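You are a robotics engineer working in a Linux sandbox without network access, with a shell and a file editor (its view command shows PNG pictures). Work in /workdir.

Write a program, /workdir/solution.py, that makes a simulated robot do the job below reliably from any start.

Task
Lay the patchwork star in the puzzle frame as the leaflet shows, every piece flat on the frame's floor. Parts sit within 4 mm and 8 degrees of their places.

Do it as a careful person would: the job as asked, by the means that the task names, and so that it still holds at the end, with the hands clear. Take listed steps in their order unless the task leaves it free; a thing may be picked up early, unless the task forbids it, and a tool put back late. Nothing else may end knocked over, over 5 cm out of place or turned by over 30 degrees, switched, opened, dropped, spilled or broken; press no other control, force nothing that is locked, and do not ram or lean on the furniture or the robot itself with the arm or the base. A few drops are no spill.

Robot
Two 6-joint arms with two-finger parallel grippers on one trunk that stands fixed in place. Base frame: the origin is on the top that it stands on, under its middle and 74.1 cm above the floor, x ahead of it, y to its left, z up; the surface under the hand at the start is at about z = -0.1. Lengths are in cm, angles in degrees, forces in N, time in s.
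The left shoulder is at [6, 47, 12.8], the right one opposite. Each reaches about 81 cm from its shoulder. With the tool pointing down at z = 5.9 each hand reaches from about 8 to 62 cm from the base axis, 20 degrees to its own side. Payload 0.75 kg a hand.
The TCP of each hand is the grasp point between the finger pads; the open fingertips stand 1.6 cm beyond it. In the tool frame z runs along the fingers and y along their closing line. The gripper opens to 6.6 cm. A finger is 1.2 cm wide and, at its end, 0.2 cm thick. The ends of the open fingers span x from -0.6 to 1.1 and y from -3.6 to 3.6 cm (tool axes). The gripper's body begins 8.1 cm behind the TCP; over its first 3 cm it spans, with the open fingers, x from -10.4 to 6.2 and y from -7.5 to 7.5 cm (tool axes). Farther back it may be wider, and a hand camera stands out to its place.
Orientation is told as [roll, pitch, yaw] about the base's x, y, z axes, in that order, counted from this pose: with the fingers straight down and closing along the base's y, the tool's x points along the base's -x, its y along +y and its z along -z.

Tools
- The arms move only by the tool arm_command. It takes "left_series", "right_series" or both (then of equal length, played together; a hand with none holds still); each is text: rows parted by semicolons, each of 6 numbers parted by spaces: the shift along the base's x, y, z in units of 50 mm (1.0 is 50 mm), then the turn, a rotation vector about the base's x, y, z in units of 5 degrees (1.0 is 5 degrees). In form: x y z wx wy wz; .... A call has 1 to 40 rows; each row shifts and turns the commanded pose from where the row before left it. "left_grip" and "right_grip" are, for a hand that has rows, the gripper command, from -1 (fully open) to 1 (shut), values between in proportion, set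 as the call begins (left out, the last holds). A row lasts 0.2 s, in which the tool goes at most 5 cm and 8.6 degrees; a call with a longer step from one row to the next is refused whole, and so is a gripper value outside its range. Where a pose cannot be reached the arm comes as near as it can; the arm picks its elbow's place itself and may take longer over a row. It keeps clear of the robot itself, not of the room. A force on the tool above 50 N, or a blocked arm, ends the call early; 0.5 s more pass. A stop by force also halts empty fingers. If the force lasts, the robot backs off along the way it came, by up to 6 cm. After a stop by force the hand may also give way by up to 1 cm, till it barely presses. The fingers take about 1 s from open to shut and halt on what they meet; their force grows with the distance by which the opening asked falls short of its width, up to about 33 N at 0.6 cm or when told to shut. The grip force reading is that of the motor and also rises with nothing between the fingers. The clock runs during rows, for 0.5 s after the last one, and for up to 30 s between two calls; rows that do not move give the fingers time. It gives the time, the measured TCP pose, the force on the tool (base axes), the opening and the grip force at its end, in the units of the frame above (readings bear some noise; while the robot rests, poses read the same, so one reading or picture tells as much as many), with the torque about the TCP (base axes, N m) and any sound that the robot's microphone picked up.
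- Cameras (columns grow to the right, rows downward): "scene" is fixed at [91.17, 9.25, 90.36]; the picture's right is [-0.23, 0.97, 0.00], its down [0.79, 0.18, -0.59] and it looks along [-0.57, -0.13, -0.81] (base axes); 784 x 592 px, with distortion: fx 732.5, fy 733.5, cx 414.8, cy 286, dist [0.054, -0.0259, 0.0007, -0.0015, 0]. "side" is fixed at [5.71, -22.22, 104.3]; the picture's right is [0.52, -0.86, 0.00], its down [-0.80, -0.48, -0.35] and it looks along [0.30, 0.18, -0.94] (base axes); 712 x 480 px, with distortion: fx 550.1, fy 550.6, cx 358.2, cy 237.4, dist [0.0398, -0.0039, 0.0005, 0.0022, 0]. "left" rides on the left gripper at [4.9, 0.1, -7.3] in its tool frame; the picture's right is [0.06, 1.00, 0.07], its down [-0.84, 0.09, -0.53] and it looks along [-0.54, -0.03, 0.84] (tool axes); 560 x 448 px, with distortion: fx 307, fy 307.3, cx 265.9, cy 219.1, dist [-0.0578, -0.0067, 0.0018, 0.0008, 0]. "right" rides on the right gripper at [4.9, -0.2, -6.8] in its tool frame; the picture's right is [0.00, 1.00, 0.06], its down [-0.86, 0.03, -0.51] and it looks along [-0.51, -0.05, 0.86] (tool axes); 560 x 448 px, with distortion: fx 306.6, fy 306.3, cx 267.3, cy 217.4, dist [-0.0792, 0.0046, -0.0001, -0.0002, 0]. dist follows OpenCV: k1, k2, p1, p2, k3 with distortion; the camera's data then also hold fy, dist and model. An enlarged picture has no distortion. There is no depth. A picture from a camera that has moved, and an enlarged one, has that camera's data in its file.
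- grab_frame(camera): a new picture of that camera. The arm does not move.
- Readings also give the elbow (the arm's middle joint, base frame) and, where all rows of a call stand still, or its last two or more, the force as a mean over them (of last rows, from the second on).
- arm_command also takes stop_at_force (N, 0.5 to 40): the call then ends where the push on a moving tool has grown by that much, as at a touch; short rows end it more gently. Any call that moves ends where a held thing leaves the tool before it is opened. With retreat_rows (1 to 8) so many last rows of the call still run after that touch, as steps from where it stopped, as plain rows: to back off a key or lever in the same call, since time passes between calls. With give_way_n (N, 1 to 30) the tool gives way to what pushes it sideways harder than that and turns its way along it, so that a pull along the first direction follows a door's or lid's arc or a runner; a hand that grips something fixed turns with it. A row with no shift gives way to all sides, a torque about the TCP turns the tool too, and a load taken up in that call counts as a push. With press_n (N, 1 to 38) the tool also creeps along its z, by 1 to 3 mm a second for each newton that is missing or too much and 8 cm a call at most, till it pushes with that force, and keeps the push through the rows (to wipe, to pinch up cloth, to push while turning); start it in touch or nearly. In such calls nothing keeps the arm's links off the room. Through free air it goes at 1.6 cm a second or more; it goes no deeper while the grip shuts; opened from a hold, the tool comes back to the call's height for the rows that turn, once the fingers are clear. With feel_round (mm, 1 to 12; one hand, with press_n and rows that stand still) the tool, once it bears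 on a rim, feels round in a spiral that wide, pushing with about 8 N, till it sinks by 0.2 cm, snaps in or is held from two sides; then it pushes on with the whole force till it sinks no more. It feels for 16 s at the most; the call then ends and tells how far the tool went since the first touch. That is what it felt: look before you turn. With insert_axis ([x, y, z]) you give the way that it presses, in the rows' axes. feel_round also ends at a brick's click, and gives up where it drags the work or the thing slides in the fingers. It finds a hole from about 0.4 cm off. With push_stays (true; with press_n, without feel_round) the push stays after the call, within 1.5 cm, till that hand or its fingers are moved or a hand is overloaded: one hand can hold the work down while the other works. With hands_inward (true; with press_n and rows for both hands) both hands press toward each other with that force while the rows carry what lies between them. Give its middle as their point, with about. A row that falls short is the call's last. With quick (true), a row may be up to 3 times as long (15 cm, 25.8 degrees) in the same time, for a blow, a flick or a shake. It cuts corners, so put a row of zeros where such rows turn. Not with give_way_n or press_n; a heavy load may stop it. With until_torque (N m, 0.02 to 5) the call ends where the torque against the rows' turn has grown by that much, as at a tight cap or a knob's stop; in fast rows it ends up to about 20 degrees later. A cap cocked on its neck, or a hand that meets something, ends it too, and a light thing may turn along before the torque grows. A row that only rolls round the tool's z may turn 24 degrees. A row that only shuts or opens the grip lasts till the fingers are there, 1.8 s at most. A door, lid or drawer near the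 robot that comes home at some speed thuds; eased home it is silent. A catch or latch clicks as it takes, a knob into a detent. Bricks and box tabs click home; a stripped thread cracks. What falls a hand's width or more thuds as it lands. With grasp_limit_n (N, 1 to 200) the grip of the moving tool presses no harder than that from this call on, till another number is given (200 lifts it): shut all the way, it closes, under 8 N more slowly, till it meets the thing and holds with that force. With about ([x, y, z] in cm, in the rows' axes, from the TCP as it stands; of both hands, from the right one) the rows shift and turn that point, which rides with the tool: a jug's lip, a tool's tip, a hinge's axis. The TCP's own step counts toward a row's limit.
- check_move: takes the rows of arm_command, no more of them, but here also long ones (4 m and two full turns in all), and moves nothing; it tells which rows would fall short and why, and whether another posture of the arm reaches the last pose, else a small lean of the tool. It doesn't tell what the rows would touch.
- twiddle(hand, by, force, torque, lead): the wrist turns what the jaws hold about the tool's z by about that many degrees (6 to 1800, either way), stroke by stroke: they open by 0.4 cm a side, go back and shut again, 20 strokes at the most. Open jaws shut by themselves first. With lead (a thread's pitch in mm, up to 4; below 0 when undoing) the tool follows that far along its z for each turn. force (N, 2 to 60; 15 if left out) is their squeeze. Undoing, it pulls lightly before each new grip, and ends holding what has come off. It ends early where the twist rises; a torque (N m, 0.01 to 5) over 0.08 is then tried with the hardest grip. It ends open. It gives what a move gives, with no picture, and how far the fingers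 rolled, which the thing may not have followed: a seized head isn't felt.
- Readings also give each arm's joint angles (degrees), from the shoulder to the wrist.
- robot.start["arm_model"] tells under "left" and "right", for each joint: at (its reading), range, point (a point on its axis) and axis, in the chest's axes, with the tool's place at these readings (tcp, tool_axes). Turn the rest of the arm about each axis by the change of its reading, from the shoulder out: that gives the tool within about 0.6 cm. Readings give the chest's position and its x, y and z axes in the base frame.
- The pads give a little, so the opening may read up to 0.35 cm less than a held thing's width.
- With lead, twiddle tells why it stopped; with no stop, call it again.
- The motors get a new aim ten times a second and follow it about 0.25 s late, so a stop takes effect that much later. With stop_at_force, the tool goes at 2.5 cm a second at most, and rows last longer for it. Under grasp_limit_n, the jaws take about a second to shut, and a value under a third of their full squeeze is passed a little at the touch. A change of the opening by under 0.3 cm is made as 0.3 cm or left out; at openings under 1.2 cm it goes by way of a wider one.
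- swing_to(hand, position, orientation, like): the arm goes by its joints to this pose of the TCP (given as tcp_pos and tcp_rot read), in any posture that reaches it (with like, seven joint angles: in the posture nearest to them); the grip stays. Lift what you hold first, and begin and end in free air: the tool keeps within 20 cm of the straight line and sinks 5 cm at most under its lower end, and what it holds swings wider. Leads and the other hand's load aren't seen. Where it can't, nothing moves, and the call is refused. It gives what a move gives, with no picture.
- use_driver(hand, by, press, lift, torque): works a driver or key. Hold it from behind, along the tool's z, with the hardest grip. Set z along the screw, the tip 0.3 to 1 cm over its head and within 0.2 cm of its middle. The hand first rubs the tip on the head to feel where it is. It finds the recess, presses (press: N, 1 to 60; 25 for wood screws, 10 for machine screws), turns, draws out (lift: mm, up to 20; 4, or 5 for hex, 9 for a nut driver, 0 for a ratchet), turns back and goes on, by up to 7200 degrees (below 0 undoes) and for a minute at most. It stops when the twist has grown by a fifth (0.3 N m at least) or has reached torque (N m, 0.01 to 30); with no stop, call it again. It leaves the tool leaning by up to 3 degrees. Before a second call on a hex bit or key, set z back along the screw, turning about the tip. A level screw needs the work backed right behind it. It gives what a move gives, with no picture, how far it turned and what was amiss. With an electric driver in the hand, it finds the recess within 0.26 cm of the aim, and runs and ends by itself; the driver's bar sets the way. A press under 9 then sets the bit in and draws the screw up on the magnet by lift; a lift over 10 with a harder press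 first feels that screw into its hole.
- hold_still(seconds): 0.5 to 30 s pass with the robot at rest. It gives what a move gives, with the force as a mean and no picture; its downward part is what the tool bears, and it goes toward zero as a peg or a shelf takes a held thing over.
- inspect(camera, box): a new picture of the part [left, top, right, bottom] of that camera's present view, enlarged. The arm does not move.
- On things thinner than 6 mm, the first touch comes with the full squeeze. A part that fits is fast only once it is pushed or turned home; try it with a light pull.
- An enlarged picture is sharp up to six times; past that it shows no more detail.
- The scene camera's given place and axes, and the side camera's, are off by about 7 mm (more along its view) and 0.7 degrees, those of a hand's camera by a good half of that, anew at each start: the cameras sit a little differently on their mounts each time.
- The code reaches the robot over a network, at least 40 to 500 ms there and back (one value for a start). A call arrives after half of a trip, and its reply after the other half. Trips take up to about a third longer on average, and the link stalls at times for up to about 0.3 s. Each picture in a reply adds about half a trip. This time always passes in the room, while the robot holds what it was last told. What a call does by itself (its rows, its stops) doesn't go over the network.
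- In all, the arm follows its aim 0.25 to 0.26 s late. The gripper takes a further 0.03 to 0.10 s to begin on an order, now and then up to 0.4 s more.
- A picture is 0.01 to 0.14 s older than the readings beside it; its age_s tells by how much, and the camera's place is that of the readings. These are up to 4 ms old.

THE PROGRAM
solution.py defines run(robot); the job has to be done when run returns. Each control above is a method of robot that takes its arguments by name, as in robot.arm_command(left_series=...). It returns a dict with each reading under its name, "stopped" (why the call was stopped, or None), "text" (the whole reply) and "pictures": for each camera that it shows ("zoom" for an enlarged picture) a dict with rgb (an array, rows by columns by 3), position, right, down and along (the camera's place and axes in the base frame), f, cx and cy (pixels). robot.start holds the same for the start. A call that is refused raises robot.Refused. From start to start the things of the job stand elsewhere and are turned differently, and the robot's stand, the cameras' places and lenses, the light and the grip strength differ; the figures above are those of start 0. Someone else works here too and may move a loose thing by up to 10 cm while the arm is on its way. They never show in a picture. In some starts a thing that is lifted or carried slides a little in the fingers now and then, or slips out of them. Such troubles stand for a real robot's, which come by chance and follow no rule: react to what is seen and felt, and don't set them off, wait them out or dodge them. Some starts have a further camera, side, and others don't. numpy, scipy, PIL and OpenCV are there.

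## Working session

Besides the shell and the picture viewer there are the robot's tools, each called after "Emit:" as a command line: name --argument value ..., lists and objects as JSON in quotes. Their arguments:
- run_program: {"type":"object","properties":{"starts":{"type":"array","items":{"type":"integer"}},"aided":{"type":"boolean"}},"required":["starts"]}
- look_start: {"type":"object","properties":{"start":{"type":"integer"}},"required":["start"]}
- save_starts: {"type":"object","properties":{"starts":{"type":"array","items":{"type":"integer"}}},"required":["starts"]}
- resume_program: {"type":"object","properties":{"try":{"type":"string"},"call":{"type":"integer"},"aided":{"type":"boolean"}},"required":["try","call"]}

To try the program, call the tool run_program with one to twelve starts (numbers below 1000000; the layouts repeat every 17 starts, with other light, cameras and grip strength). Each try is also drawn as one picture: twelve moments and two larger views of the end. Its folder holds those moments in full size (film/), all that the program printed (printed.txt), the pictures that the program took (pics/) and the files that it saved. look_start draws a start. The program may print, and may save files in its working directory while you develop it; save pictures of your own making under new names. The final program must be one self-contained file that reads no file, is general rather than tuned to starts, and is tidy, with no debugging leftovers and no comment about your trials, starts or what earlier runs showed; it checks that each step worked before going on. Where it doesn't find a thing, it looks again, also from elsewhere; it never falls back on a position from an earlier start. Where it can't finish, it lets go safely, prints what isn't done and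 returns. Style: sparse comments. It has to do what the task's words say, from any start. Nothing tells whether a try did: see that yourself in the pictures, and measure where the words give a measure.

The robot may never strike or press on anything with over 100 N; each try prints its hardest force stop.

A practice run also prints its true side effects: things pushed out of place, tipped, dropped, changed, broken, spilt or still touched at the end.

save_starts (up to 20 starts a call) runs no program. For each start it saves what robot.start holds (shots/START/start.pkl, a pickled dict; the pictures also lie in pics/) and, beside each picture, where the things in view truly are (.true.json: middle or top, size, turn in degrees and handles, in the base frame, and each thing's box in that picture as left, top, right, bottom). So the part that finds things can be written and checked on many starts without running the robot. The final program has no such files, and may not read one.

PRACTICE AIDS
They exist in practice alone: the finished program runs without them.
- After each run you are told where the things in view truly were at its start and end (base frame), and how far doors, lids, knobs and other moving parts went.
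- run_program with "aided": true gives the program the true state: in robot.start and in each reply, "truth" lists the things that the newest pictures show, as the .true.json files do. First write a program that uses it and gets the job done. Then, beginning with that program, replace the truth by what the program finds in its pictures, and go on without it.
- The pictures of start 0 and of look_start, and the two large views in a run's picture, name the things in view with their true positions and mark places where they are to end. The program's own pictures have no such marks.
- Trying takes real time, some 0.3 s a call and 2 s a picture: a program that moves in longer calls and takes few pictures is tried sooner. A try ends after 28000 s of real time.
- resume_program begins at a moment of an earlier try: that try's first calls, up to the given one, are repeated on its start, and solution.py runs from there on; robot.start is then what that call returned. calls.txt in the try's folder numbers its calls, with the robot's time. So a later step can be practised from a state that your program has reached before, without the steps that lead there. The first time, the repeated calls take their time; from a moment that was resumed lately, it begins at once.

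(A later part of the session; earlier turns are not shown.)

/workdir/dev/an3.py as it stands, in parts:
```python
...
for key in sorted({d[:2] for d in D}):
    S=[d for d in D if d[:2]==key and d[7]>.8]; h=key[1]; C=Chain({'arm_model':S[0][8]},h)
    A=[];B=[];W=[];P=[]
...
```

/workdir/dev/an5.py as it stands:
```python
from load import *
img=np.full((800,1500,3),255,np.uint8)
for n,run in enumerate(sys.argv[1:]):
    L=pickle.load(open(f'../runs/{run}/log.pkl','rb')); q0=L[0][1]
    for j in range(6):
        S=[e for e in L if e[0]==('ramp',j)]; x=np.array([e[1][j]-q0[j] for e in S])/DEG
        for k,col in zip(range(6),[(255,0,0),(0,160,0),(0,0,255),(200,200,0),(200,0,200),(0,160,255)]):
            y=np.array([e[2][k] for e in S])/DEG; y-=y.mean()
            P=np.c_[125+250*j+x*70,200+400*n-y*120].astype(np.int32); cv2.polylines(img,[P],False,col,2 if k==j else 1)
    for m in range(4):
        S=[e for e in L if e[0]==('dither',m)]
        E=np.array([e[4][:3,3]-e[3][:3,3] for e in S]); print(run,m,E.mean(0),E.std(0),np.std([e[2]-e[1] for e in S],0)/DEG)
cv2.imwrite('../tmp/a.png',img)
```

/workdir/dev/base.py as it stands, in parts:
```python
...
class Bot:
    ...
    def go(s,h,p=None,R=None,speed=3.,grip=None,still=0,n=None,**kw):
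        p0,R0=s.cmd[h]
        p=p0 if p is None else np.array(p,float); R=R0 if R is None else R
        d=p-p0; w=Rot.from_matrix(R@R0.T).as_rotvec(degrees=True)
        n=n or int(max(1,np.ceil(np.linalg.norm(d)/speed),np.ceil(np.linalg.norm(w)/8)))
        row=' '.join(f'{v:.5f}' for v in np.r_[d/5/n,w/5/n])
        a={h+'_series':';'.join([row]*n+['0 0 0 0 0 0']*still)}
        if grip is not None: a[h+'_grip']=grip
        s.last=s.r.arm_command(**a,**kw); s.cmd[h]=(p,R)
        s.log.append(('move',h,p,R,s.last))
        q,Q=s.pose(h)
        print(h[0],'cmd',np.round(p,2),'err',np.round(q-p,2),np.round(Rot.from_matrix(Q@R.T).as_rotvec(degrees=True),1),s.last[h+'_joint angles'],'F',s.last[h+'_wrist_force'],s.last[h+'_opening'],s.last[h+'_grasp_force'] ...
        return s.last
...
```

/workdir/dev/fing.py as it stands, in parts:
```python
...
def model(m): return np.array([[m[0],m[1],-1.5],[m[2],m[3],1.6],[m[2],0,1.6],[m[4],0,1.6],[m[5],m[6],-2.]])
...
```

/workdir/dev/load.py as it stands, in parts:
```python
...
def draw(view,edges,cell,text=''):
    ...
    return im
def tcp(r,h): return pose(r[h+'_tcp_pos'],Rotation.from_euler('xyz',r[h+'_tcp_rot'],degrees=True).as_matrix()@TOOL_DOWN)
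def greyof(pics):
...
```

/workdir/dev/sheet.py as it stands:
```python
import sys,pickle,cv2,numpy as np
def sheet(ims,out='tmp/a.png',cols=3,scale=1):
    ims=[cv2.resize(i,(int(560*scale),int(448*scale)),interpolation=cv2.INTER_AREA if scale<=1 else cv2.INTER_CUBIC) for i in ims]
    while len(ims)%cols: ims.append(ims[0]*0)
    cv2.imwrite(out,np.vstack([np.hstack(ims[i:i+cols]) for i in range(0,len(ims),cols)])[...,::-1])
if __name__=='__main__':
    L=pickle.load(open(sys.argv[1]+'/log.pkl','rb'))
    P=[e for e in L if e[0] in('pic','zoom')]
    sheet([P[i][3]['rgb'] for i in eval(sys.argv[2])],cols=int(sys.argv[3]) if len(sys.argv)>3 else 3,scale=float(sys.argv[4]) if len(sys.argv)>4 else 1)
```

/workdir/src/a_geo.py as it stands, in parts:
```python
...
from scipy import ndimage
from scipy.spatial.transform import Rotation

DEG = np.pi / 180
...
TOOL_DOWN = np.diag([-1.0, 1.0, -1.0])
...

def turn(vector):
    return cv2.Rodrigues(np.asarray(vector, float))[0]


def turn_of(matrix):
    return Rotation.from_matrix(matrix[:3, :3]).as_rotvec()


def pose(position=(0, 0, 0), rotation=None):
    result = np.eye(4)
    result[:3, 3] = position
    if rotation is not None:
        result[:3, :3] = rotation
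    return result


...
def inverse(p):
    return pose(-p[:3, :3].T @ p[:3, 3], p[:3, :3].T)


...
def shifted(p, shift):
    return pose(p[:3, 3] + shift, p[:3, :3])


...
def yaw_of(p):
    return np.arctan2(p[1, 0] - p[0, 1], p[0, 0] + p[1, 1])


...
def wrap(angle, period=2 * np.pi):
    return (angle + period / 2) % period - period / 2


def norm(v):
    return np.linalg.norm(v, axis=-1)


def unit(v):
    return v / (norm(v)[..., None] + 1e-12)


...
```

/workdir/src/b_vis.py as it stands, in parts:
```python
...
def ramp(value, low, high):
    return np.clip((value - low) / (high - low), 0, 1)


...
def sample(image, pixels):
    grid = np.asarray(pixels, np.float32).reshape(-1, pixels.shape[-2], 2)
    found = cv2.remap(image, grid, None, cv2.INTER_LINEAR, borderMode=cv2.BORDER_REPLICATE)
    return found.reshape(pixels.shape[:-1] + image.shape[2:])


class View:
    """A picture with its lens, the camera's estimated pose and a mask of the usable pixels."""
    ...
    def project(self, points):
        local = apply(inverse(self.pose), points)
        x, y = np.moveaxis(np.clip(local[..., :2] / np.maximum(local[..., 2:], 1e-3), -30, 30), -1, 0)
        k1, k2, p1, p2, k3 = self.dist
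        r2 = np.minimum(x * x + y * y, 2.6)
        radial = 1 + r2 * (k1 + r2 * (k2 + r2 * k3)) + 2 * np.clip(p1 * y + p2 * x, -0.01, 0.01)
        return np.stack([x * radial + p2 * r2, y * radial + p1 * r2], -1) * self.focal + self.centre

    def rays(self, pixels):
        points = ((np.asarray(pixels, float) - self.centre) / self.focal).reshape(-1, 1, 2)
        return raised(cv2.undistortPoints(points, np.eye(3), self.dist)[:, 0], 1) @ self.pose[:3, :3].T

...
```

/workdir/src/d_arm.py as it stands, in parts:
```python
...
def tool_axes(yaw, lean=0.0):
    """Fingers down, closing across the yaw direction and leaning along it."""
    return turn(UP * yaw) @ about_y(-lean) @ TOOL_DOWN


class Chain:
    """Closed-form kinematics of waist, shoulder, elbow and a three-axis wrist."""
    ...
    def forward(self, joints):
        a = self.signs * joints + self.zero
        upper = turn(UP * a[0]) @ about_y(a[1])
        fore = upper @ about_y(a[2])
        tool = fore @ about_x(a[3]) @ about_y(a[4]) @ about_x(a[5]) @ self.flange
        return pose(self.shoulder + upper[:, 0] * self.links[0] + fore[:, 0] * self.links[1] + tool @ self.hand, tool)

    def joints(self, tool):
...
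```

```bash
cd /workdir && cat > solution.py <<'EOF'
import sys,os; sys.path.insert(0,'/workdir/dev')
from load import *
def run(robot):
    r=robot.start; h='right'; log=[]
    C=Chain(r['arm_model'][h],np.array(r['chest position'])); 
    cmd=pose(r[h+'_tcp_pos'],TOOL_DOWN)
    robot.arm_command(left_series=';'.join(['0 .8 0 0 0 0']*5))
    def send(qs,tag,still=0):
        nonlocal cmd,r
        rows=[]
        for q in qs:
            p=C.forward(q)
            rows.append(' '.join('%.5f'%v for v in np.r_[(p[:3,3]-cmd[:3,3])/5,turn_of(p@inverse(cmd))/DEG/5])); cmd=p
        r=robot.arm_command(right_series=';'.join(rows+['0 0 0 0 0 0']*still))
        log.append((tag,q,C.joints(tcp(r,h)),cmd,tcp(r,h),r))
    def line(q,n):
        q0=C.joints(cmd); return [q0+(q-q0)*t for t in np.linspace(0,1,n+1)[1:]]
    rng=np.random.default_rng(0)
    try:
        q=C.joints(pose([40,0,9],tool_axes(55*DEG,20*DEG))); send(line(q,22),'at')
        for j in range(6):
            for k in list(range(1,14))+list(range(12,-14,-1))+[-6,0]:
                send([q+np.eye(6)[j]*k*.12*DEG],('ramp',j))
        d=np.array([.45,.9,.65,.4,.4,.5])*DEG
        for mode in range(5):
            for i in range(10):
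                g=C.joints(shifted(C.forward(q),rng.normal(size=3)*.4))
                dd=d*[1,1,-1,1,-1,1]
                if mode==0: amp=[1.5,-1.4,1.3,-1.2,1.1,-1,.9,-.8,.7,-.6,.5,-.3,0]
                if mode==1: amp=np.repeat([1.4,-1.25,1.1,-.95,.8,-.65,.5,0],2)
                if mode==2: amp=np.linspace(2.,0,25)*(-1)**np.arange(25)
                if mode==3: amp=[.5,1,1,1,0,-.5,-1,-1,-1,0]
                if mode==4: amp=np.r_[-1.2,-2.4,-2.4,np.linspace(-1.2,0,10)]
                send(line(g,2)+[g+a*dd for a in amp],('dither',mode))
    finally:
        pickle.dump(log,open('log.pkl','wb'))
EOF
```

```text
(no output)
```

Emit:
run_program --starts '[4,0]' --aided true

```text
start 4: the program ran to its end; ended at 429 s after 298 calls; force stops 0; side effects: none; picture: runs/010_start4/film.png
truly, at the start (base frame, cm): puzzle frame middle [35.9, 0.0, 0.7], turned -86.0 degrees; large square middle [43.6, -23.1, 1.5], turned 81.0 degrees; red triangle middle [23.4, 34.7, 1.5], turned -57.0 degrees; red triangle middle [47.7, -34.6, 1.5], turned -76.0 degrees; red triangle middle [43.2, 19.3, 1.5], turned -131.0 degrees; red triangle middle [48.8, -37.2, 1.5], turned 110.0 degrees; blue triangle middle [28.5, 20.1, 1.5], turned 4.0 degrees; blue triangle middle [33.7, 39.2, 1.5], turned 11.0 degrees; blue triangle middle [34.0, 31.8, 1.5], turned 44.0 degrees; blue triangle middle [42.0, 31.3, 1.5], turned 41.0 degrees; large triangle middle [13.3, -21.1, 1.0], turned 144.0 degrees; large triangle middle [26.2, -40.3, 1.5], turned 144.0 degrees; large triangle middle [36.3, -25.9, 1.5], turned -43.0 degrees; large triangle middle [34.0, -40.2, 1.5], turned -170.0 degrees; small square middle [10.2, 12.9, 1.0], turned -70.0 degrees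; small square middle [32.4, 22.8, 1.5], turned 59.0 degrees
truly, at the end (base frame, cm): puzzle frame middle [35.9, 0.0, 0.7], turned -86.0 degrees; large square middle [43.6, -23.1, 1.5], turned 81.0 degrees; red triangle middle [23.4, 34.7, 1.5], turned -57.0 degrees; red triangle middle [47.7, -34.6, 1.5], turned -76.0 degrees; red triangle middle [43.2, 19.3, 1.5], turned -131.0 degrees; red triangle middle [48.8, -37.2, 1.5], turned 110.0 degrees; blue triangle middle [28.5, 20.1, 1.5], turned 4.0 degrees; blue triangle middle [33.7, 39.2, 1.5], turned 11.0 degrees; blue triangle middle [34.0, 31.8, 1.5], turned 44.0 degrees; blue triangle middle [42.0, 31.3, 1.5], turned 41.0 degrees; large triangle middle [13.3, -21.1, 1.0], turned 144.0 degrees; large triangle middle [26.2, -40.3, 1.5], turned 144.0 degrees; large triangle middle [36.3, -25.9, 1.5], turned -43.0 degrees; large triangle middle [34.0, -40.2, 1.5], turned -170.0 degrees; small square middle [10.2, 12.9, 1.0], turned -70.0 degrees; small square middle [32.4, 22.8, 1.5], turned 59.0 degrees

start 0: the program ran to its end; ended at 464 s after 298 calls; force stops 0; side effects: none; picture: runs/010_start0/film.png
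truly, at the start (base frame, cm): puzzle frame middle [35.3, 1.4, 1.0], turned -97.0 degrees; large square middle [45.9, -27.1, 1.7], turned 55.0 degrees; red triangle middle [40.6, 36.1, 1.7], turned -97.0 degrees; red triangle middle [39.1, 30.1, 1.7], turned 160.0 degrees; red triangle middle [50.4, 20.6, 1.7], turned -95.0 degrees; red triangle middle [41.1, -40.2, 1.7], turned -83.0 degrees; blue triangle middle [30.4, 21.7, 1.7], turned 140.0 degrees; blue triangle middle [30.3, 37.2, 1.7], turned -35.0 degrees; blue triangle middle [47.7, 28.2, 1.7], turned -120.0 degrees; blue triangle middle [49.8, -35.1, 1.7], turned -115.0 degrees; large triangle middle [29.6, -21.4, 1.7], turned 141.0 degrees; large triangle middle [14.2, -23.8, 1.2], turned -40.0 degrees; large triangle middle [34.6, -24.4, 1.7], turned 76.0 degrees; large triangle middle [34.2, -37.1, 1.7], turned 175.0 degrees; small square middle [14.3, 24.9, 1.2], turned 13.0 degrees; small square middle [42.1, 20.6, 1.7], turned -152.0 degrees
truly, at the end (base frame, cm): puzzle frame middle [35.3, 1.4, 1.0], turned -97.0 degrees; large square middle [45.9, -27.1, 1.7], turned 55.0 degrees; red triangle middle [40.6, 36.1, 1.7], turned -97.0 degrees; red triangle middle [39.1, 30.1, 1.7], turned 160.0 degrees; red triangle middle [50.4, 20.6, 1.7], turned -95.0 degrees; red triangle middle [41.1, -40.2, 1.7], turned -83.0 degrees; blue triangle middle [30.4, 21.7, 1.7], turned 140.0 degrees; blue triangle middle [30.3, 37.2, 1.7], turned -35.0 degrees; blue triangle middle [47.7, 28.2, 1.7], turned -120.0 degrees; blue triangle middle [49.8, -35.1, 1.7], turned -115.0 degrees; large triangle middle [29.6, -21.4, 1.7], turned 141.0 degrees; large triangle middle [14.2, -23.8, 1.2], turned -40.0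 degrees; large triangle middle [34.6, -24.4, 1.7], turned 76.0 degrees; large triangle middle [34.2, -37.1, 1.7], turned 175.0 degrees; small square middle [14.3, 24.9, 1.2], turned 13.0 degrees; small square middle [42.1, 20.6, 1.7], turned -152.0 degrees
```

```bash
cd /workdir/dev && sed -i 's/for m in range(4)/for m in range(5)/' an5.py && rm -f ../tmp/a.png && python an5.py 010_start4 010_start0
```

```text
010_start4 0 [-0.32 -0.45 -0.69] [0.07 0.06 0.17] [0.07 0.2  0.25 0.06 0.27 0.12]
010_start4 1 [-0.35 -0.32 -0.63] [0.08 0.07 0.21] [0.07 0.26 0.31 0.14 0.27 0.13]
010_start4 2 [-0.36 -0.43 -0.73] [0.06 0.08 0.23] [0.04 0.21 0.25 0.12 0.17 0.17]
010_start4 3 [-0.2  -0.65 -0.73] [0.07 0.06 0.06] [0.06 0.11 0.23 0.11 0.34 0.14]
010_start4 4 [-0.03 -0.95 -0.28] [0.1 0.1 0.1] [0.15 0.18 0.38 0.15 0.33 0.23]
010_start0 0 [-0.22 -0.44 -0.51] [0.06 0.05 0.16] [0.04 0.21 0.22 0.12 0.22 0.16]
010_start0 1 [-0.24 -0.43 -0.56] [0.04 0.06 0.05] [0.06 0.11 0.22 0.1  0.24 0.16]
010_start0 2 [-0.25 -0.47 -0.56] [0.06 0.09 0.09] [0.07 0.13 0.22 0.12 0.17 0.15]
010_start0 3 [-0.19 -0.65 -0.69] [0.1  0.09 0.05] [0.1  0.07 0.16 0.11 0.21 0.15]
010_start0 4 [ 0.13 -0.99 -0.04] [0.1  0.1  0.08] [0.16 0.16 0.24 0.15 0.25 0.32]
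```

View /workdir/tmp/a.png

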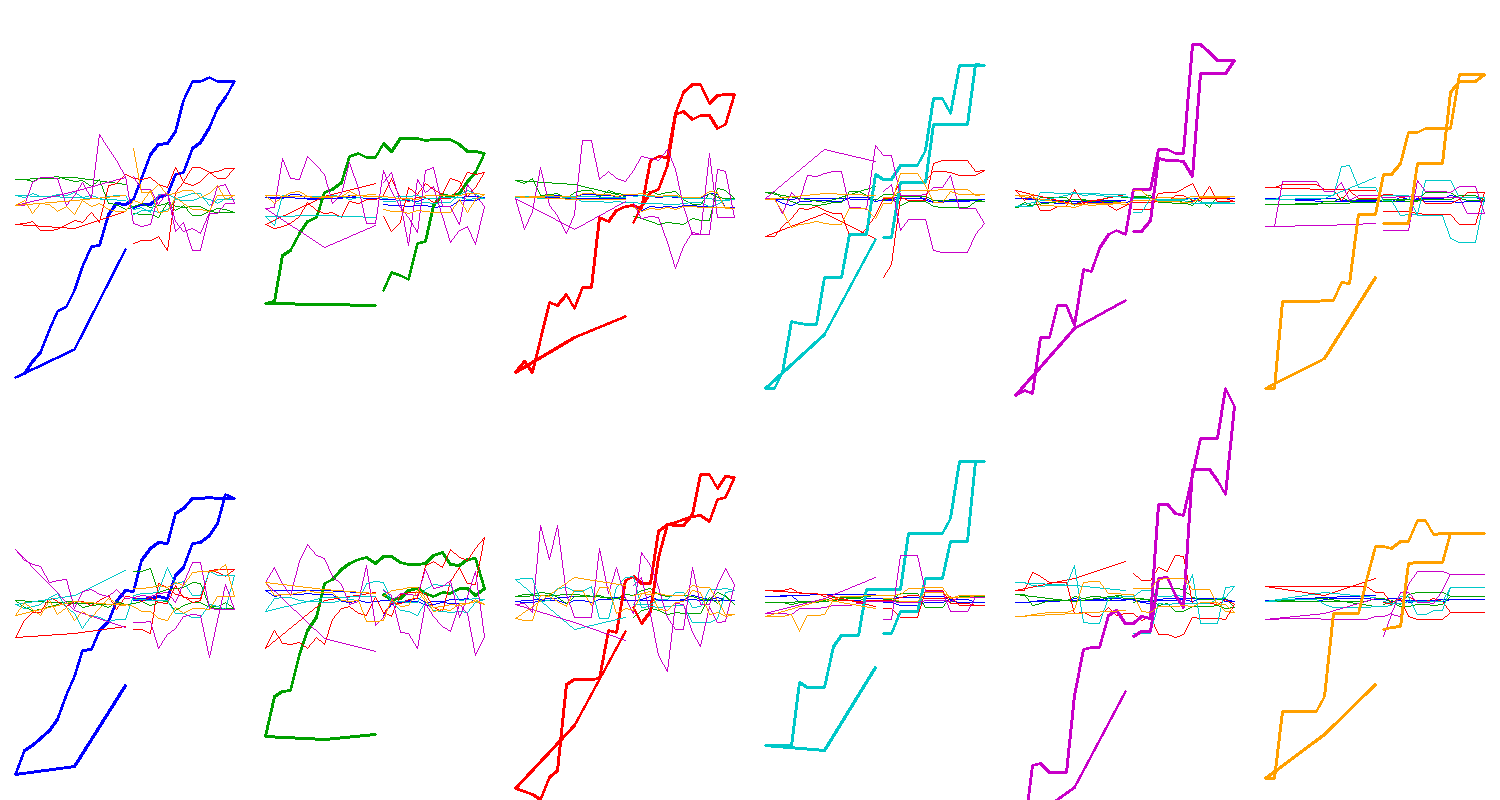

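```bash
cd /workdir/dev && cat an4.py sheet.py && python - <<'EOF'
from load import *
import json
t=json.load(open(glob.glob('../shots/0/pics/*scene.true.json')[0]))
print([ (x['name']) for x in (t if isinstance(t,list) else t['things'])])
print((t if isinstance(t,list) else t['things'])[0:2])
L=pickle.load(open('../runs/007_start2/log.pkl','rb'))
print([(e[1][0],e[2],e[4][e[1]+'_opening']) for e in L if e[0]=='pic'])
ims=[]
for run,idx in(('007_start2',(0,8)),('007_start4',(20,30)),('006_start0',(-1,-3))):
    P=[e for e in pickle.load(open(f'../runs/{run}/log.pkl','rb')) if e[0]=='pic']
    for i in idx: ims.append(P[i][3]['rgb'])
sheet(ims,'../tmp/a.png',scale=.8)
EOF
```

```text
from load import *
ims=[]
def grad(v,X,X2):
    p=v.project(X); n=unit(v.project(X2)-p)@np.array([[0.,1],[-1,0]]); ok=v.shows(X)
    return norm(np.log(sample(v.rgb,p+n)+10)-np.log(sample(v.rgb,p-n)+10))[ok]
for run in ('007_start2','007_start4'):
    L=pickle.load(open(f'../runs/{run}/log.pkl','rb'))
    cell=L[0][1]['truth'][0]['size'][0]/2/FRAME_OUTER
    for h in ('right','left'):
        g=greyof([e[3] for e in L if e[0]=='pic' and e[1]==h])
        for e in [e for e in L if e[0]=='pic' and e[1]==h][9:]:
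            v=View(e[3],g); T=tcp(e[4],h); B=[truth_body(t) for t in e[5] if t['name'] in KIND]
            v.clear[195:]=0
            if e[2]=='frame': B=B[:1]; v.clear[195:400,200:330]=1
            B=sorted([b for b in B if norm(b.pose[:2,3]-T[:2,3])<14],key=lambda b:norm(v.project(b.pose[None,:3,3])[0]-[280,120]))
            fit(v,B,cell,spread_of(1,1,4,4),reach=(40,15))
            ed,_,cov=fit(v,B,cell,spread_of(1,1,4,4),{b:spread_of(.1,.0,0,1) for b in B},reach=(8,4))
            b=B[0]; eye=apply(inverse(b.pose),v.pose[:3,3])/cell; loop=b.loops()[-1]; ts=np.arange(.12,.45,.002); sc=[]
            for t in ts:
                G=[np.zeros(1)]
                for a,c in zip(loop,np.roll(loop,-1,0)):
                    n=unit(c-a)@np.array([[0.,-1],[1,0]])
                    if (eye[:2]-a)@n>.3*eye[2]:
                        X=raised(a+np.linspace(.15,.85,30)[:,None]*(c-a),-t); G.append(grad(v,apply(b.pose,X*cell),apply(b.pose,(X+np.r_[(c-a)*.01,0])*cell)))
                sc.append(np.concatenate(G).mean())
            kn=[]
            if b.kind!='frame':
                d=unit(eye[:2]); s=np.array([-d[1],d[0]]); rs=np.arange(.08,.2,.002)
                for z in(.03,.1,.15,.2,.3):
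                    kn.append(rs[np.argmax([sum(grad(v,apply(b.pose,np.array([[*(s*r*q),z]])*cell),apply(b.pose,np.array([[*(s*r*q),z+.01]])*cell)).sum() for q in(-1,1)) for r in rs])])
            print(b.kind,'%.2f t %.3f %.2f'%(ed[b].support(),ts[np.argmax(sc)],max(sc)),np.array(kn)*45)
            im=draw(v,ed,cell)
            for b in B:
                if b.kind!='frame': cv2.polylines(im,[(v.project(apply(b.pose,raised(circle(KNOB_RADIUS,20),KNOB_HEIGHT)*cell))*16).astype(np.int32)],True,(255,255,255),1,cv2.LINE_AA,4)
            if e[2]!='frame': ims.append(im)
cv2.imwrite('../tmp/a.png',np.vstack([np.hstack([ims[i][:220] for i in r]) for r in((1,5,7),(9,15,17),(19,22,23))])[...,::-1])
import sys,pickle,cv2,numpy as np
def sheet(ims,out='tmp/a.png',cols=3,scale=1):
    ims=[cv2.resize(i,(int(560*scale),int(448*scale)),interpolation=cv2.INTER_AREA if scale<=1 else cv2.INTER_CUBIC) for i in ims]
    while len(ims)%cols: ims.append(ims[0]*0)
    cv2.imwrite(out,np.vstack([np.hstack(ims[i:i+cols]) for i in range(0,len(ims),cols)])[...,::-1])
if __name__=='__main__':
    L=pickle.load(open(sys.argv[1]+'/log.pkl','rb'))
    P=[e for e in L if e[0] in('pic','zoom')]
    sheet([P[i][3]['rgb'] for i in eval(sys.argv[2])],cols=int(sys.argv[3]) if len(sys.argv)>3 else 3,scale=float(sys.argv[4]) if len(sys.argv)>4 else 1)
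['puzzle frame', 'large square', 'red triangle', 'red triangle', 'red triangle', 'red triangle', 'blue triangle', 'blue triangle', 'blue triangle', 'blue triangle', 'large triangle', 'large triangle', 'large triangle', 'large triangle', 'small square', 'small square']
[{'name': 'puzzle frame', 'centre': [35.3, 1.4, 1.0], 'size': [20.0, 20.0, 2.0], 'yaw': -97.0, 'tilt': 0, 'foot_top_z': [-0.1, 2.0], 'box': [359, 261, 536, 419]}, {'name': 'large square', 'centre': [45.9, -27.1, 1.7], 'size': [8.3, 8.3, 2.6], 'yaw': 55.0, 'tilt': 0, 'foot_top_z': [0.4, 3.0], 'box': [194, 324, 278, 399]}]
[('r', 'frame', 6.59), ('r', 'frame', 6.59), ('r', 'frame', 6.59), ('r', 'frame', 6.59), ('r', 'frame', 6.59), ('r', 'frame', 6.59), ('r', 'frame', 6.59), ('r', 'frame', 6.59), ('r', 'frame', 6.59), ('r', 'frame', 6.59), ('r', 'frame', 6.59), ('r', 'frame', 6.59), ('r', 'frame', 6.59), ('r', 'piece', 4.0), ('r', 'piece', 4.0), ('r', 'piece', 4.0), ('r', 'piece', 4.0), ('r', 'piece', 4.0), ('r', 'piece', 4.0), ('l', 'frame', 6.59), ('l', 'frame', 6.59), ('l', 'frame', 6.59), ('l', 'frame', 6.59), ('l', 'frame', 6.59), ('l', 'frame', 6.59), ('l', 'frame', 6.59), ('l', 'frame', 6.59), ('l', 'frame', 6.59), ('l', 'frame', 6.59), ('l', 'frame', 6.59), ('l', 'frame', 6.59), ('l', 'frame', 6.59), ('l', 'piece', 4.0), ('l', 'piece', 4.0), ('l', 'piece', 4.0), ('l', 'piece', 4.0), ('l', 'piece', 4.0), ('l', 'piece', 4.0)]
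```

View /workdir/tmp/a.png

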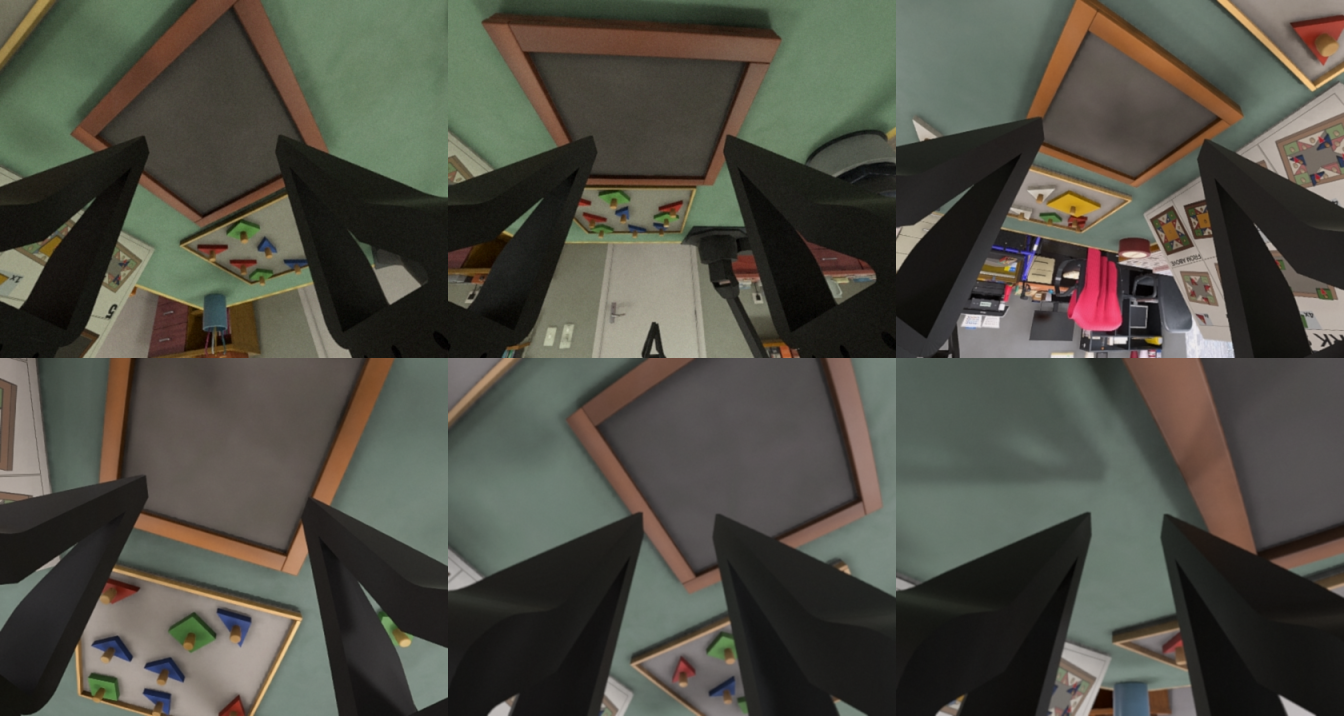

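```bash
cd /workdir && python - <<'EOF'
import re
s=open('src/a_geo.py').read()
s=s.replace('''def pose(position=(0, 0, 0), rotation=None):
    result = np.eye(4)
    result[:3, 3] = position
    if rotation is not None:
        result[:3, :3] = rotation
    return result
''','''def about(axis, angle):
    cross = np.cross(np.eye(3), np.eye(3)["xyz".index(axis)])
    angle = np.asarray(angle)[..., None, None]
    return np.eye(3) + np.sin(angle) * cross + (1 - np.cos(angle)) * (cross @ cross)


def pose(position=(0, 0, 0), rotation=np.eye(3)):
    result = np.zeros(np.broadcast_shapes(np.shape(position)[:-1], rotation.shape[:-2]) + (4, 4))
    result[..., :3, :3], result[..., :3, 3], result[..., 3, 3] = rotation, position, 1
    return result
''')
s=s.replace('''    return pose(p[:3, 3] + shift, p[:3, :3])
''','''    return pose(p[..., :3, 3] + shift, p[..., :3, :3])


def stepped(p, step):
    """The pose shifted and turned about its own origin, in the world's axes."""
    return pose(p[:3, 3] + step[:3], turn(step[3:]) @ p[:3, :3])


def step_between(a, b):
    return np.r_[b[:3, 3] - a[:3, 3], turn_of(b @ inverse(a))]
''')
s=s.replace("from scipy.spatial.transform","from scipy.optimize import linear_sum_assignment\nfrom scipy.spatial.transform")
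s=s.replace('''def turn(vector):''','''class Trouble(Exception):
    """A step did not work."""


def turn(vector):''')
open('src/a_geo.py','w').write(s)
EOF
cat > src/d_arm.py <<'EOF'
def tool_axes(yaw, lean=0.0):
    """Fingers down, closing across the yaw direction and leaning along it."""
    return about("z", yaw) @ about("y", -lean) @ TOOL_DOWN


def eased(count):
    return (1 - np.cos(np.linspace(0, np.pi, count + 1)[1:])) / 2


class Chain:
    """Closed-form kinematics of waist, shoulder, elbow and a three-axis wrist."""

    JOINTS = [0, 1, 3, 4, 5, 6]
    COMFORT = np.radians([[-150, 150], [-90, 66], [32, 180], [-60, 60], [25, 120], [-165, 165]])

    def __init__(self, model, chest):
        at = np.radians(model["at"])[self.JOINTS]
        points, axes = np.array(model["point"])[self.JOINTS], np.array(model["axis"])[self.JOINTS]
        tool = Rotation.from_matrix(np.array(model["tool_axes"]).T).as_matrix()
        upper, fore = points[2] - points[1], points[4] - points[2]
        heading = np.arctan2(-axes[1, 0], axes[1, 1])
        dips = [np.arctan2(-link[2], link @ about("z", heading)[:, 0]) for link in (upper, fore)]
        limits = np.radians(model["range"])[self.JOINTS]
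        self.low = np.maximum(limits[:, 0] + 5 * DEG, self.COMFORT[:, 0])
        self.high = np.minimum(limits[:, 1] - 5 * DEG, self.COMFORT[:, 1])
        self.shoulder = points[1] + chest
        self.links = norm(upper), norm(fore)
        self.hand = tool.T @ (model["tcp"] - points[4])
        self.signs = np.sign([axes[0, 2], 1, 1, axes[3] @ fore, 1, axes[5] @ tool[:, 2]])
        self.zero = np.r_[[heading, dips[0], dips[1] - dips[0]] - (self.signs * at)[:3], 0, 0, 0]
        self.flange = np.eye(3)
        self.flange = self.forward(at)[:3, :3].T @ tool

    def hinges(self, joints):
        """The axis of each joint, a point on it, and the tool's pose."""
        axes, points, point, turned = [], [], self.shoulder, np.eye(3)
        for axis, angle, length in zip("zyyxyx", self.signs * joints + self.zero, (0, *self.links, 0, 0, 0)):
            axes.append(turned[:, "xyz".index(axis)])
            points.append(point)
            turned = turned @ about(axis, angle)
            point = point + turned[:, 0] * length
        turned = turned @ self.flange
        return np.array(axes), np.array(points), pose(point + turned @ self.hand, turned)

    def forward(self, joints):
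        return self.hinges(joints)[2]

    def wrist(self, tool):
        return tool[..., :3, 3] - tool[..., :3, :3] @ self.hand - self.shoulder

    def joints(self, tool):
        x, y, z = np.moveaxis(self.wrist(tool), -1, 0)
        a, b = self.links
        bend = np.arccos(np.clip((x * x + y * y + z * z - a * a - b * b) / (2 * a * b), -1, 1))
        heading = np.arctan2(y, x)
        dip = np.arctan2(-z, np.hypot(x, y)) - np.arctan2(b * np.sin(bend), a + b * np.cos(bend))
        r = about("y", -dip - bend) @ about("z", -heading) @ tool[..., :3, :3] @ self.flange.T
        angles = np.stack([heading, dip, bend, np.arctan2(r[..., 1, 0], -r[..., 2, 0]),
                           np.arccos(np.clip(r[..., 0, 0], -1, 1)), np.arctan2(r[..., 0, 1], r[..., 0, 2])], -1)
        return wrap((angles - self.zero) * self.signs)

    def strain(self, tool):
        """Zero in easy postures, about one at a joint's limit and infinite beyond it."""
        joints = self.joints(tool)
        room = np.minimum(joints - self.low, self.high - joints)
        return np.where(room < 0, np.inf, ramp(room, 20 * DEG, 0) ** 2).sum(-1)

    def arc(self, start, end, pace=3.0):
        """Tool poses that swing the wrist round the shoulder, keeping a held piece level."""
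        ends = []
        for tool in (start, end):
            wrist = self.wrist(tool)
            heading, yaw = np.arctan2(wrist[1], wrist[0]), yaw_of(tool[:3, :3] @ TOOL_DOWN)
            roll = -self.signs[5] * self.joints(tool)[5]
            tilt = turn_of(about("z", -yaw) @ tool[:3, :3] @ TOOL_DOWN)
            ends.append(np.r_[heading, norm(wrist[:2]), wrist[2], heading + roll + wrap(yaw - heading - roll), tilt])
        change = ends[1] - ends[0]
        length = norm(change[:3] * [max(ends[0][1], ends[1][1]), 1, 1]) + 20 * norm(change[4:]) + 8 * abs(change[3])
        count = int(np.pi / 2 * max(length / pace, norm(change[3:]) / (2.3 * DEG * pace))) + 3
        path = []
        for heading, radius, height, yaw, *tilt in ends[0] + eased(count)[:, None] * change:
            axes = about("z", yaw) @ turn(tilt) @ TOOL_DOWN
            path.append(pose(self.shoulder + about("z", heading) @ [radius, 0, height] + axes @ self.hand, axes))
        return np.array(path)


class HandCamera:
    """A hand camera's seat on the tool, its white balance and the part of its picture that the fingers hide."""

    # A finger's silhouette in the tool's axes, with y counted outward from its pad.
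    FINGER = np.array([[1.46, 1.41, -1.5], [0.8, 0.15, 1.6], [0.8, 0, 1.6], [-0.21, 0, 1.6], [-1.3, 0.26, -2.0]])

    def __init__(self, pictures, readings, opening):
        views = [View(picture) for picture in pictures]
        seats = [inverse(reading) @ view.pose for reading, view in zip(readings, views)]
        self.told_seat = stepped(seats[0], np.mean([step_between(seats[0], seat) for seat in seats], 0))
        for view in views:
            view.pose = self.told_seat
        shift = np.zeros(3)
        for span, count, width in ((0.9, 19, 3.0), (0.16, 17, 1.2)):
            trials = shift + np.stack(np.meshgrid(*[np.linspace(-span, span, count)] * 3), -1).reshape(-1, 3)
            shift = trials[np.argmax(self._contrast(views, opening, trials, width) - 0.02 * norm(trials) ** 2)]
        self.seat = shifted(self.told_seat, shift)
        self.grey = self._grey(views)
        rows, columns = views[0].clear.shape
        pixels = np.stack(np.meshgrid(np.arange(columns), np.arange(rows)), -1).reshape(-1, 2)
        self.rays = unit(views[0].rays(pixels)).reshape(rows, columns, 3).astype(np.float32)

    def _fingers(self, opening):
        return [(side, (self.FINGER + [0, opening / 2, 0]) * [1, side, 1]) for side in (-1, 1)]

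    def _contrast(self, views, opening, shifts, width):
        """How much darker the pictures are inside the fingers' outline than outside, for each shift of the seat."""
        lights, contrasts = [np.log(view.rgb.max(-1) + 15) for view in views], []
        for side, outline in self._fingers(opening):
            for a, b, count in zip(outline, outline[1:], (12, 3, 7, 12)):
                points = a + np.linspace(0.12, 0.88, count)[:, None] * (b - a) - shifts[:, None]
                pixels = views[0].project(points)
                along = unit(views[0].project(points + 0.01 * (b - a)) - pixels)
                out = side * width * along @ np.array([[0.0, 1], [-1, 0]])
                steps = np.tanh([(sample(light, pixels + out) - sample(light, pixels - out)) / 0.6 for light in lights])
                contrasts.append(np.maximum(steps, -0.5 * steps).mean(0))
        return np.hstack(contrasts).mean(1)

    @staticmethod
    def _grey(views):
        colours = np.vstack([view.colours(cv2.blur(view.rgb, (4, 4))[::4, ::4]).reshape(-1, 3) for view in views])
        tints, grey = colours[colours[:, 0] > 4, 1:], np.array([0.07, 0.1])
        for _ in range(30):
            grey = np.average(tints, 0, np.exp(-norm((tints - grey) / [0.03, 0.06]) ** 2 / 2) + 1e-12)
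        return np.r_[0, grey]

    def clear(self, opening):
        clear = self.rays[..., 0] > -1.75 * self.rays[..., 2]
        for side, outline in self._fingers(opening):
            corners = outline - self.seat[:3, 3]
            planes = side * unit(np.cross(corners[:-1], corners[1:]))
            clear &= (self.rays @ planes.T.astype(np.float32)).max(-1) > 0.014
        return clear


class Arm:
    """Moves one arm by its readings, corrected by the errors that the calibration has found."""

    # Likely errors: joint angles, their effect on place alone, the tool's seat, the base, and a passing rest.
    PASSING = np.r_[[0.08] * 3, [0.2 * DEG] * 3]
    ERRORS = np.r_[np.radians([0.7, 1, 1, 3, 3, 3, 0.3, 0.3, 0.3, 1.2, 1.2, 0.1]), [0.25] * 3, [0.7 * DEG] * 3,
                   [0.2] * 3, PASSING]
    BACKLASH = np.radians([0.15, 0.55, 0.25, 0.08, 0.08, 0.1])
    OPEN = 6.6

    def __init__(self, robot, side):
        self.robot, self.side = robot, side
        self.chain = Chain(robot.start["arm_model"][side], np.array(robot.start["chest position"]))
        self.errors = np.zeros(len(self.ERRORS))
        self.play = np.zeros(6)
        self.camera = None
        self._note(robot.start)
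        self.aim = pose(self.read[:3, 3], TOOL_DOWN)

    def _note(self, reply):
        angles = Rotation.from_euler("xyz", reply[self.side + "_tcp_rot"], degrees=True)
        self.read = pose(reply[self.side + "_tcp_pos"], angles.as_matrix() @ TOOL_DOWN)
        self.opening = reply[self.side + "_opening"]

    def effects(self, read):
        """How each error shifts and turns the tool."""
        axes, points, _ = self.chain.hinges(self.chain.joints(read))
        levers, none = np.cross(axes, read[:3, 3] - points).T, np.zeros((3, 6))
        seat = np.kron(np.eye(2), read[:3, :3])
        return np.hstack([np.block([[levers, levers], [axes.T, none]]), seat, np.eye(6, 3), np.eye(6)])

    @property
    def pose(self):
        return stepped(self.read, self.effects(self.read) @ self.errors)

    def reading_at(self, goal):
        read = goal
        for _ in range(4):
            read = stepped(goal, -self.effects(read) @ self.errors)
        return read

    def _command(self, rows, **options):
        series = ";".join(" ".join(f"{value:.5f}" for value in row / np.repeat([5, 5 * DEG], 3)) for row in rows)
        reply = self.robot.arm_command(**{self.side + "_series": series}, **options)
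        self._note(reply)
        return reply["stopped"]

    def follow(self, path):
        """Leads the readings along a path, taking up each joint's play where it turns round."""
        joints, aims = self.chain.joints(self.aim), [self.aim]
        for change in wrap(np.diff(self.chain.joints(np.array([self.read, *path])), axis=0)):
            play = np.clip(self.play + change / (0.12 * DEG), -1, 1)
            joints, self.play = joints + change + self.BACKLASH * (play - self.play), play
            last = aims[-1]
            step = step_between(last, self.chain.forward(joints))
            parts = int(max(norm(step[:3]) / 4.8, norm(step[3:]) / (8.3 * DEG))) + 1
            aims += [stepped(last, step * (part + 1) / parts) for part in range(parts)]
        for first in range(0, len(aims) - 1, 40):
            chunk = aims[first:first + 41]
            stopped = self._command([step_between(a, b) for a, b in zip(chunk, chunk[1:])])
            self.aim = self.read if stopped else chunk[-1]
            if stopped:
                raise Trouble(f"the {self.side} arm was stopped: {stopped}")

    def swing(self, goal, pace=3.0):
        self.follow(self.chain.arc(self.read, self.reading_at(goal), pace))

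    def glide(self, goal, pace=0.6):
        step = step_between(self.read, self.reading_at(goal))
        count = int(np.pi / 2 * max(norm(step[:3]), 15 * norm(step[3:])) / pace) + 2
        self.follow([stepped(self.read, share * step) for share in eased(count)])

    def miss(self, goal, across, height):
        """The distance from the goal, in tolerances."""
        step = step_between(self.pose, goal)
        return max(norm(step[:2]) / across, abs(step[2]) / height, np.abs(step[3:]).max() / (0.3 * DEG + across / 10))

    def settle(self, goal, across, height, tries=10):
        for _ in range(tries):
            if self.miss(goal, across, height) < 1:
                return True
            self.glide(goal)
        return self.miss(goal, across, height) < 1

    def grip(self, opening):
        self._command(np.zeros((7, 6)), **{self.side + "_grip": 1 - 2 * opening / self.OPEN})

    def picture(self):
        return self.robot.grab_frame(camera=self.side)["pictures"][self.side]

    def look(self):
        view = View(self.picture(), self.camera.grey)
        self.read = view.pose @ inverse(self.camera.told_seat)
        view.pose = self.pose @ self.camera.seat
        view.clear *= self.camera.clear(self.opening)
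        return view


EOF
cat > solution.py <<'EOF'
import sys,os; sys.path.insert(0,'/workdir/dev')
from load import *
def run(robot):
    A={h:Arm(robot,h) for h in('left','right')}; log=[]; out={}
    try:
        for h,s in(('left',1),('right',-1)):
            a=A[h]; P=[robot.start['pictures'][h]];R=[a.read]
            for y in(20,35,50):
                a.swing(pose((32,s*y,24),tool_axes(-s*np.pi/2))); P.append(a.picture()); R.append(a.read)
            a.camera=HandCamera(P,R,a.opening); out[h]=(P,R,a.opening)
            print(h,a.camera.seat[:3,3]-a.camera.told_seat[:3,3],a.camera.grey,a.chain.low/DEG,a.chain.high/DEG)
        a=A['right']; rng=np.random.default_rng(1)
        def st(tag,g,n):
            E=[]
            for i in range(n):
                a.glide(g); E.append(step_between(a.pose,g))
            log.append((tag,np.array(E)))
        for i in range(10):
            while 1:
                g=pose((rng.uniform(22,45),rng.uniform(-20,5),14),tool_axes(rng.uniform(-1,3),rng.choice([0,0,.3])))
                if a.chain.strain(g)<1: break
            a.swing(g); log.append(('swing',step_between(a.pose,g)[None]))
            st('hover',g,3); g=shifted(g,[0,0,-3]); st('down3',g,6); g=shifted(g,[0,0,-1]); st('down1',g,5)
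            g=shifted(g,unit(np.r_[rng.normal(size=2),0])*.6); st('slide',g,8)
    finally:
        pickle.dump((log,out),open('log.pkl','wb'))
EOF
cat > dev/an6.py <<'EOF'
from load import *
L=sum([pickle.load(open(f'../runs/{r}/log.pkl','rb'))[0] for r in sys.argv[1:]],[])
for tag in dict.fromkeys(e[0] for e in L):
    E=np.array([e[1] for e in L if e[0]==tag]); xy=norm(E[...,:2])*10
    print(tag,'xy rms',np.sqrt((xy**2).mean(0)),'max',xy.max(0),'\n   z mean',E[...,2].mean(0)*10,'sd',E[...,2].std(0)*10,'\n   tilt',np.sqrt((norm(E[...,3:5])**2).mean(0))/DEG,'yaw',E[...,5].std(0)/DEG)
EOF
```

```text
(no output)
```

Emit:
run_program --starts '[4,5]' --aided true

```text
start 4: the program ran to its end; ended at 330 s after 242 calls; force stops 0; side effects: none; picture: runs/011_start4/film.png
truly, at the start (base frame, cm): puzzle frame middle [35.9, 0.0, 0.7], turned -86.0 degrees; large square middle [43.6, -23.1, 1.5], turned 81.0 degrees; red triangle middle [23.4, 34.7, 1.5], turned -57.0 degrees; red triangle middle [47.7, -34.6, 1.5], turned -76.0 degrees; red triangle middle [43.2, 19.3, 1.5], turned -131.0 degrees; red triangle middle [48.8, -37.2, 1.5], turned 110.0 degrees; blue triangle middle [28.5, 20.1, 1.5], turned 4.0 degrees; blue triangle middle [33.7, 39.2, 1.5], turned 11.0 degrees; blue triangle middle [34.0, 31.8, 1.5], turned 44.0 degrees; blue triangle middle [42.0, 31.3, 1.5], turned 41.0 degrees; large triangle middle [13.3, -21.1, 1.0], turned 144.0 degrees; large triangle middle [26.2, -40.3, 1.5], turned 144.0 degrees; large triangle middle [36.3, -25.9, 1.5], turned -43.0 degrees; large triangle middle [34.0, -40.2, 1.5], turned -170.0 degrees; small square middle [10.2, 12.9, 1.0], turned -70.0 degrees; small square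 middle [32.4, 22.8, 1.5], turned 59.0 degrees
truly, at the end (base frame, cm): puzzle frame middle [35.9, 0.0, 0.7], turned -86.0 degrees; large square middle [43.6, -23.1, 1.5], turned 81.0 degrees; red triangle middle [23.4, 34.7, 1.5], turned -57.0 degrees; red triangle middle [47.7, -34.6, 1.5], turned -76.0 degrees; red triangle middle [43.2, 19.3, 1.5], turned -131.0 degrees; red triangle middle [48.8, -37.2, 1.5], turned 110.0 degrees; blue triangle middle [28.5, 20.1, 1.5], turned 4.0 degrees; blue triangle middle [33.7, 39.2, 1.5], turned 11.0 degrees; blue triangle middle [34.0, 31.8, 1.5], turned 44.0 degrees; blue triangle middle [42.0, 31.3, 1.5], turned 41.0 degrees; large triangle middle [13.3, -21.1, 1.0], turned 144.0 degrees; large triangle middle [26.2, -40.3, 1.5], turned 144.0 degrees; large triangle middle [36.3, -25.9, 1.5], turned -43.0 degrees; large triangle middle [34.0, -40.2, 1.5], turned -170.0 degrees; small square middle [10.2, 12.9, 1.0], turned -70.0 degrees; small square middle [32.4, 22.8, 1.5], turned 59.0 degrees
left [ 0.42 -0.04 -0.28] [0.   0.05 0.07] [-150.  -90.   32.  -60.   25. -165.] [150.  65. 173.  60. 120. 165.]
right [ 0.44  0.16 -0.46] [0.   0.04 0.07] [-150.  -90.   32.  -60.   25. -165.] [150.  65. 173.  60. 120. 165.]

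start 5: the program ran to its end; ended at 345 s after 242 calls; force stops 0; side effects: none; picture: runs/011_start5/film.png
truly, at the start (base frame, cm): puzzle frame middle [35.2, -15.5, 0.9], turned -90.0 degrees; large square middle [38.5, -38.7, 1.7], turned 172.0 degrees; red triangle middle [34.1, 23.7, 1.7], turned -169.0 degrees; red triangle middle [39.7, 15.9, 1.7], turned 131.0 degrees; red triangle middle [31.4, 9.8, 1.7], turned 72.0 degrees; red triangle middle [41.1, -53.5, 1.7], turned 81.0 degrees; blue triangle middle [16.9, 5.0, 1.2], turned -35.0 degrees; blue triangle middle [38.8, 24.0, 1.7], turned 134.0 degrees; blue triangle middle [46.3, 15.2, 1.7], turned 144.0 degrees; blue triangle middle [40.6, -49.3, 1.7], turned -128.0 degrees; large triangle middle [13.0, -30.5, 1.2], turned -51.0 degrees; large triangle middle [19.8, -52.8, 1.7], turned 153.0 degrees; large triangle middle [25.8, -36.7, 1.7], turned 55.0 degrees; large triangle middle [25.6, -51.9, 1.7], turned 114.0 degrees; small square middle [44.6, 4.7, 1.7], turned 114.0 degrees; small square middle [37.5, 7.7, 1.7], turned 22.0 degrees
truly, at the end (base frame, cm): puzzle frame middle [35.2, -15.5, 0.9], turned -90.0 degrees; large square middle [38.5, -38.7, 1.7], turned 172.0 degrees; red triangle middle [34.1, 23.7, 1.7], turned -169.0 degrees; red triangle middle [39.7, 15.9, 1.7], turned 131.0 degrees; red triangle middle [31.4, 9.8, 1.7], turned 72.0 degrees; red triangle middle [41.1, -53.5, 1.7], turned 81.0 degrees; blue triangle middle [16.9, 5.0, 1.2], turned -35.0 degrees; blue triangle middle [38.8, 24.0, 1.7], turned 134.0 degrees; blue triangle middle [46.3, 15.2, 1.7], turned 144.0 degrees; blue triangle middle [40.6, -49.3, 1.7], turned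 -128.0 degrees; large triangle middle [13.0, -30.5, 1.2], turned -51.0 degrees; large triangle middle [19.8, -52.8, 1.7], turned 153.0 degrees; large triangle middle [25.8, -36.7, 1.7], turned 55.0 degrees; large triangle middle [25.6, -51.9, 1.7], turned 114.0 degrees; small square middle [44.6, 4.7, 1.7], turned 114.0 degrees; small square middle [37.5, 7.7, 1.7], turned 22.0 degrees
left [-0.4   0.06  0.1 ] [0.   0.02 0.08] [-150.  -90.   32.  -60.   25. -165.] [150.  65. 173.  60. 120. 165.]
right [ 0.58 -0.1  -0.9 ] [ 0.   -0.01  0.08] [-150.  -90.   32.  -60.   25. -165.] [150.  65. 173.  60. 120. 165.]
```

```bash
cd /workdir/dev && python an6.py 011_start4 011_start5 && rm -f ../tmp/a.png && python - <<'EOF'
from load import *
import time
ims=[]
for r in ('011_start4','011_start5'):
    out=pickle.load(open(f'../runs/{r}/log.pkl','rb'))[1]
    for h,(P,R,o) in out.items():
        t=time.time(); c=HandCamera(P,R,o); print(time.time()-t)
        for i in (1,3):
            v=View(P[i]); v.clear*=c.clear(o); ims.append(draw(v,{},1,h))
sheet(ims,'../tmp/a.png',cols=4,scale=.7)
EOF
```

```text
swing xy rms [2.39] max [5.95] 
   z mean [1.71] sd [3.91] 
   tilt [0.62] yaw [0.53]
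hover xy rms [1.3  1.47 1.42] max [2.26 2.73 2.69] 
   z mean [-0.42 -0.18  0.21] sd [1.21 1.53 0.88] 
   tilt [0.26 0.34 0.32] yaw [0.22 0.18 0.13]
down3 xy rms [1.37 1.29 1.3  1.36 1.13 1.25] max [2.15 3.03 2.82 2.44 2.39 2.53] 
   z mean [-1.9   0.57  1.1   0.55  0.   -0.06] sd [2.17 0.71 1.1  1.06 1.07 0.91] 
   tilt [0.42 0.32 0.38 0.37 0.28 0.33] yaw [0.25 0.2  0.14 0.17 0.2  0.14]
down1 xy rms [1.52 1.37 1.55 1.28 1.14] max [3.12 3.08 2.74 2.77 2.35] 
   z mean [-2.08  0.86  1.1   0.42  0.21] sd [2.08 1.24 0.83 0.85 0.69] 
   tilt [0.47 0.38 0.4  0.33 0.25] yaw [0.25 0.19 0.19 0.17 0.2 ]
slide xy rms [2.03 1.14 1.24 1.14 1.4  1.15 1.29 1.19] max [3.47 2.18 2.41 2.6  3.15 1.93 2.35 1.71] 
   z mean [-0.73 -0.17  0.13  0.52  0.23 -0.35  0.06 -0.21] sd [1.42 0.92 0.81 0.91 1.09 1.09 1.21 0.76] 
   tilt [0.35 0.29 0.25 0.31 0.38 0.28 0.33 0.25] yaw [0.2  0.19 0.13 0.15 0.13 0.12 0.14 0.15]
0.3094658851623535
0.2819230556488037
0.28948211669921875
0.29696059226989746
```

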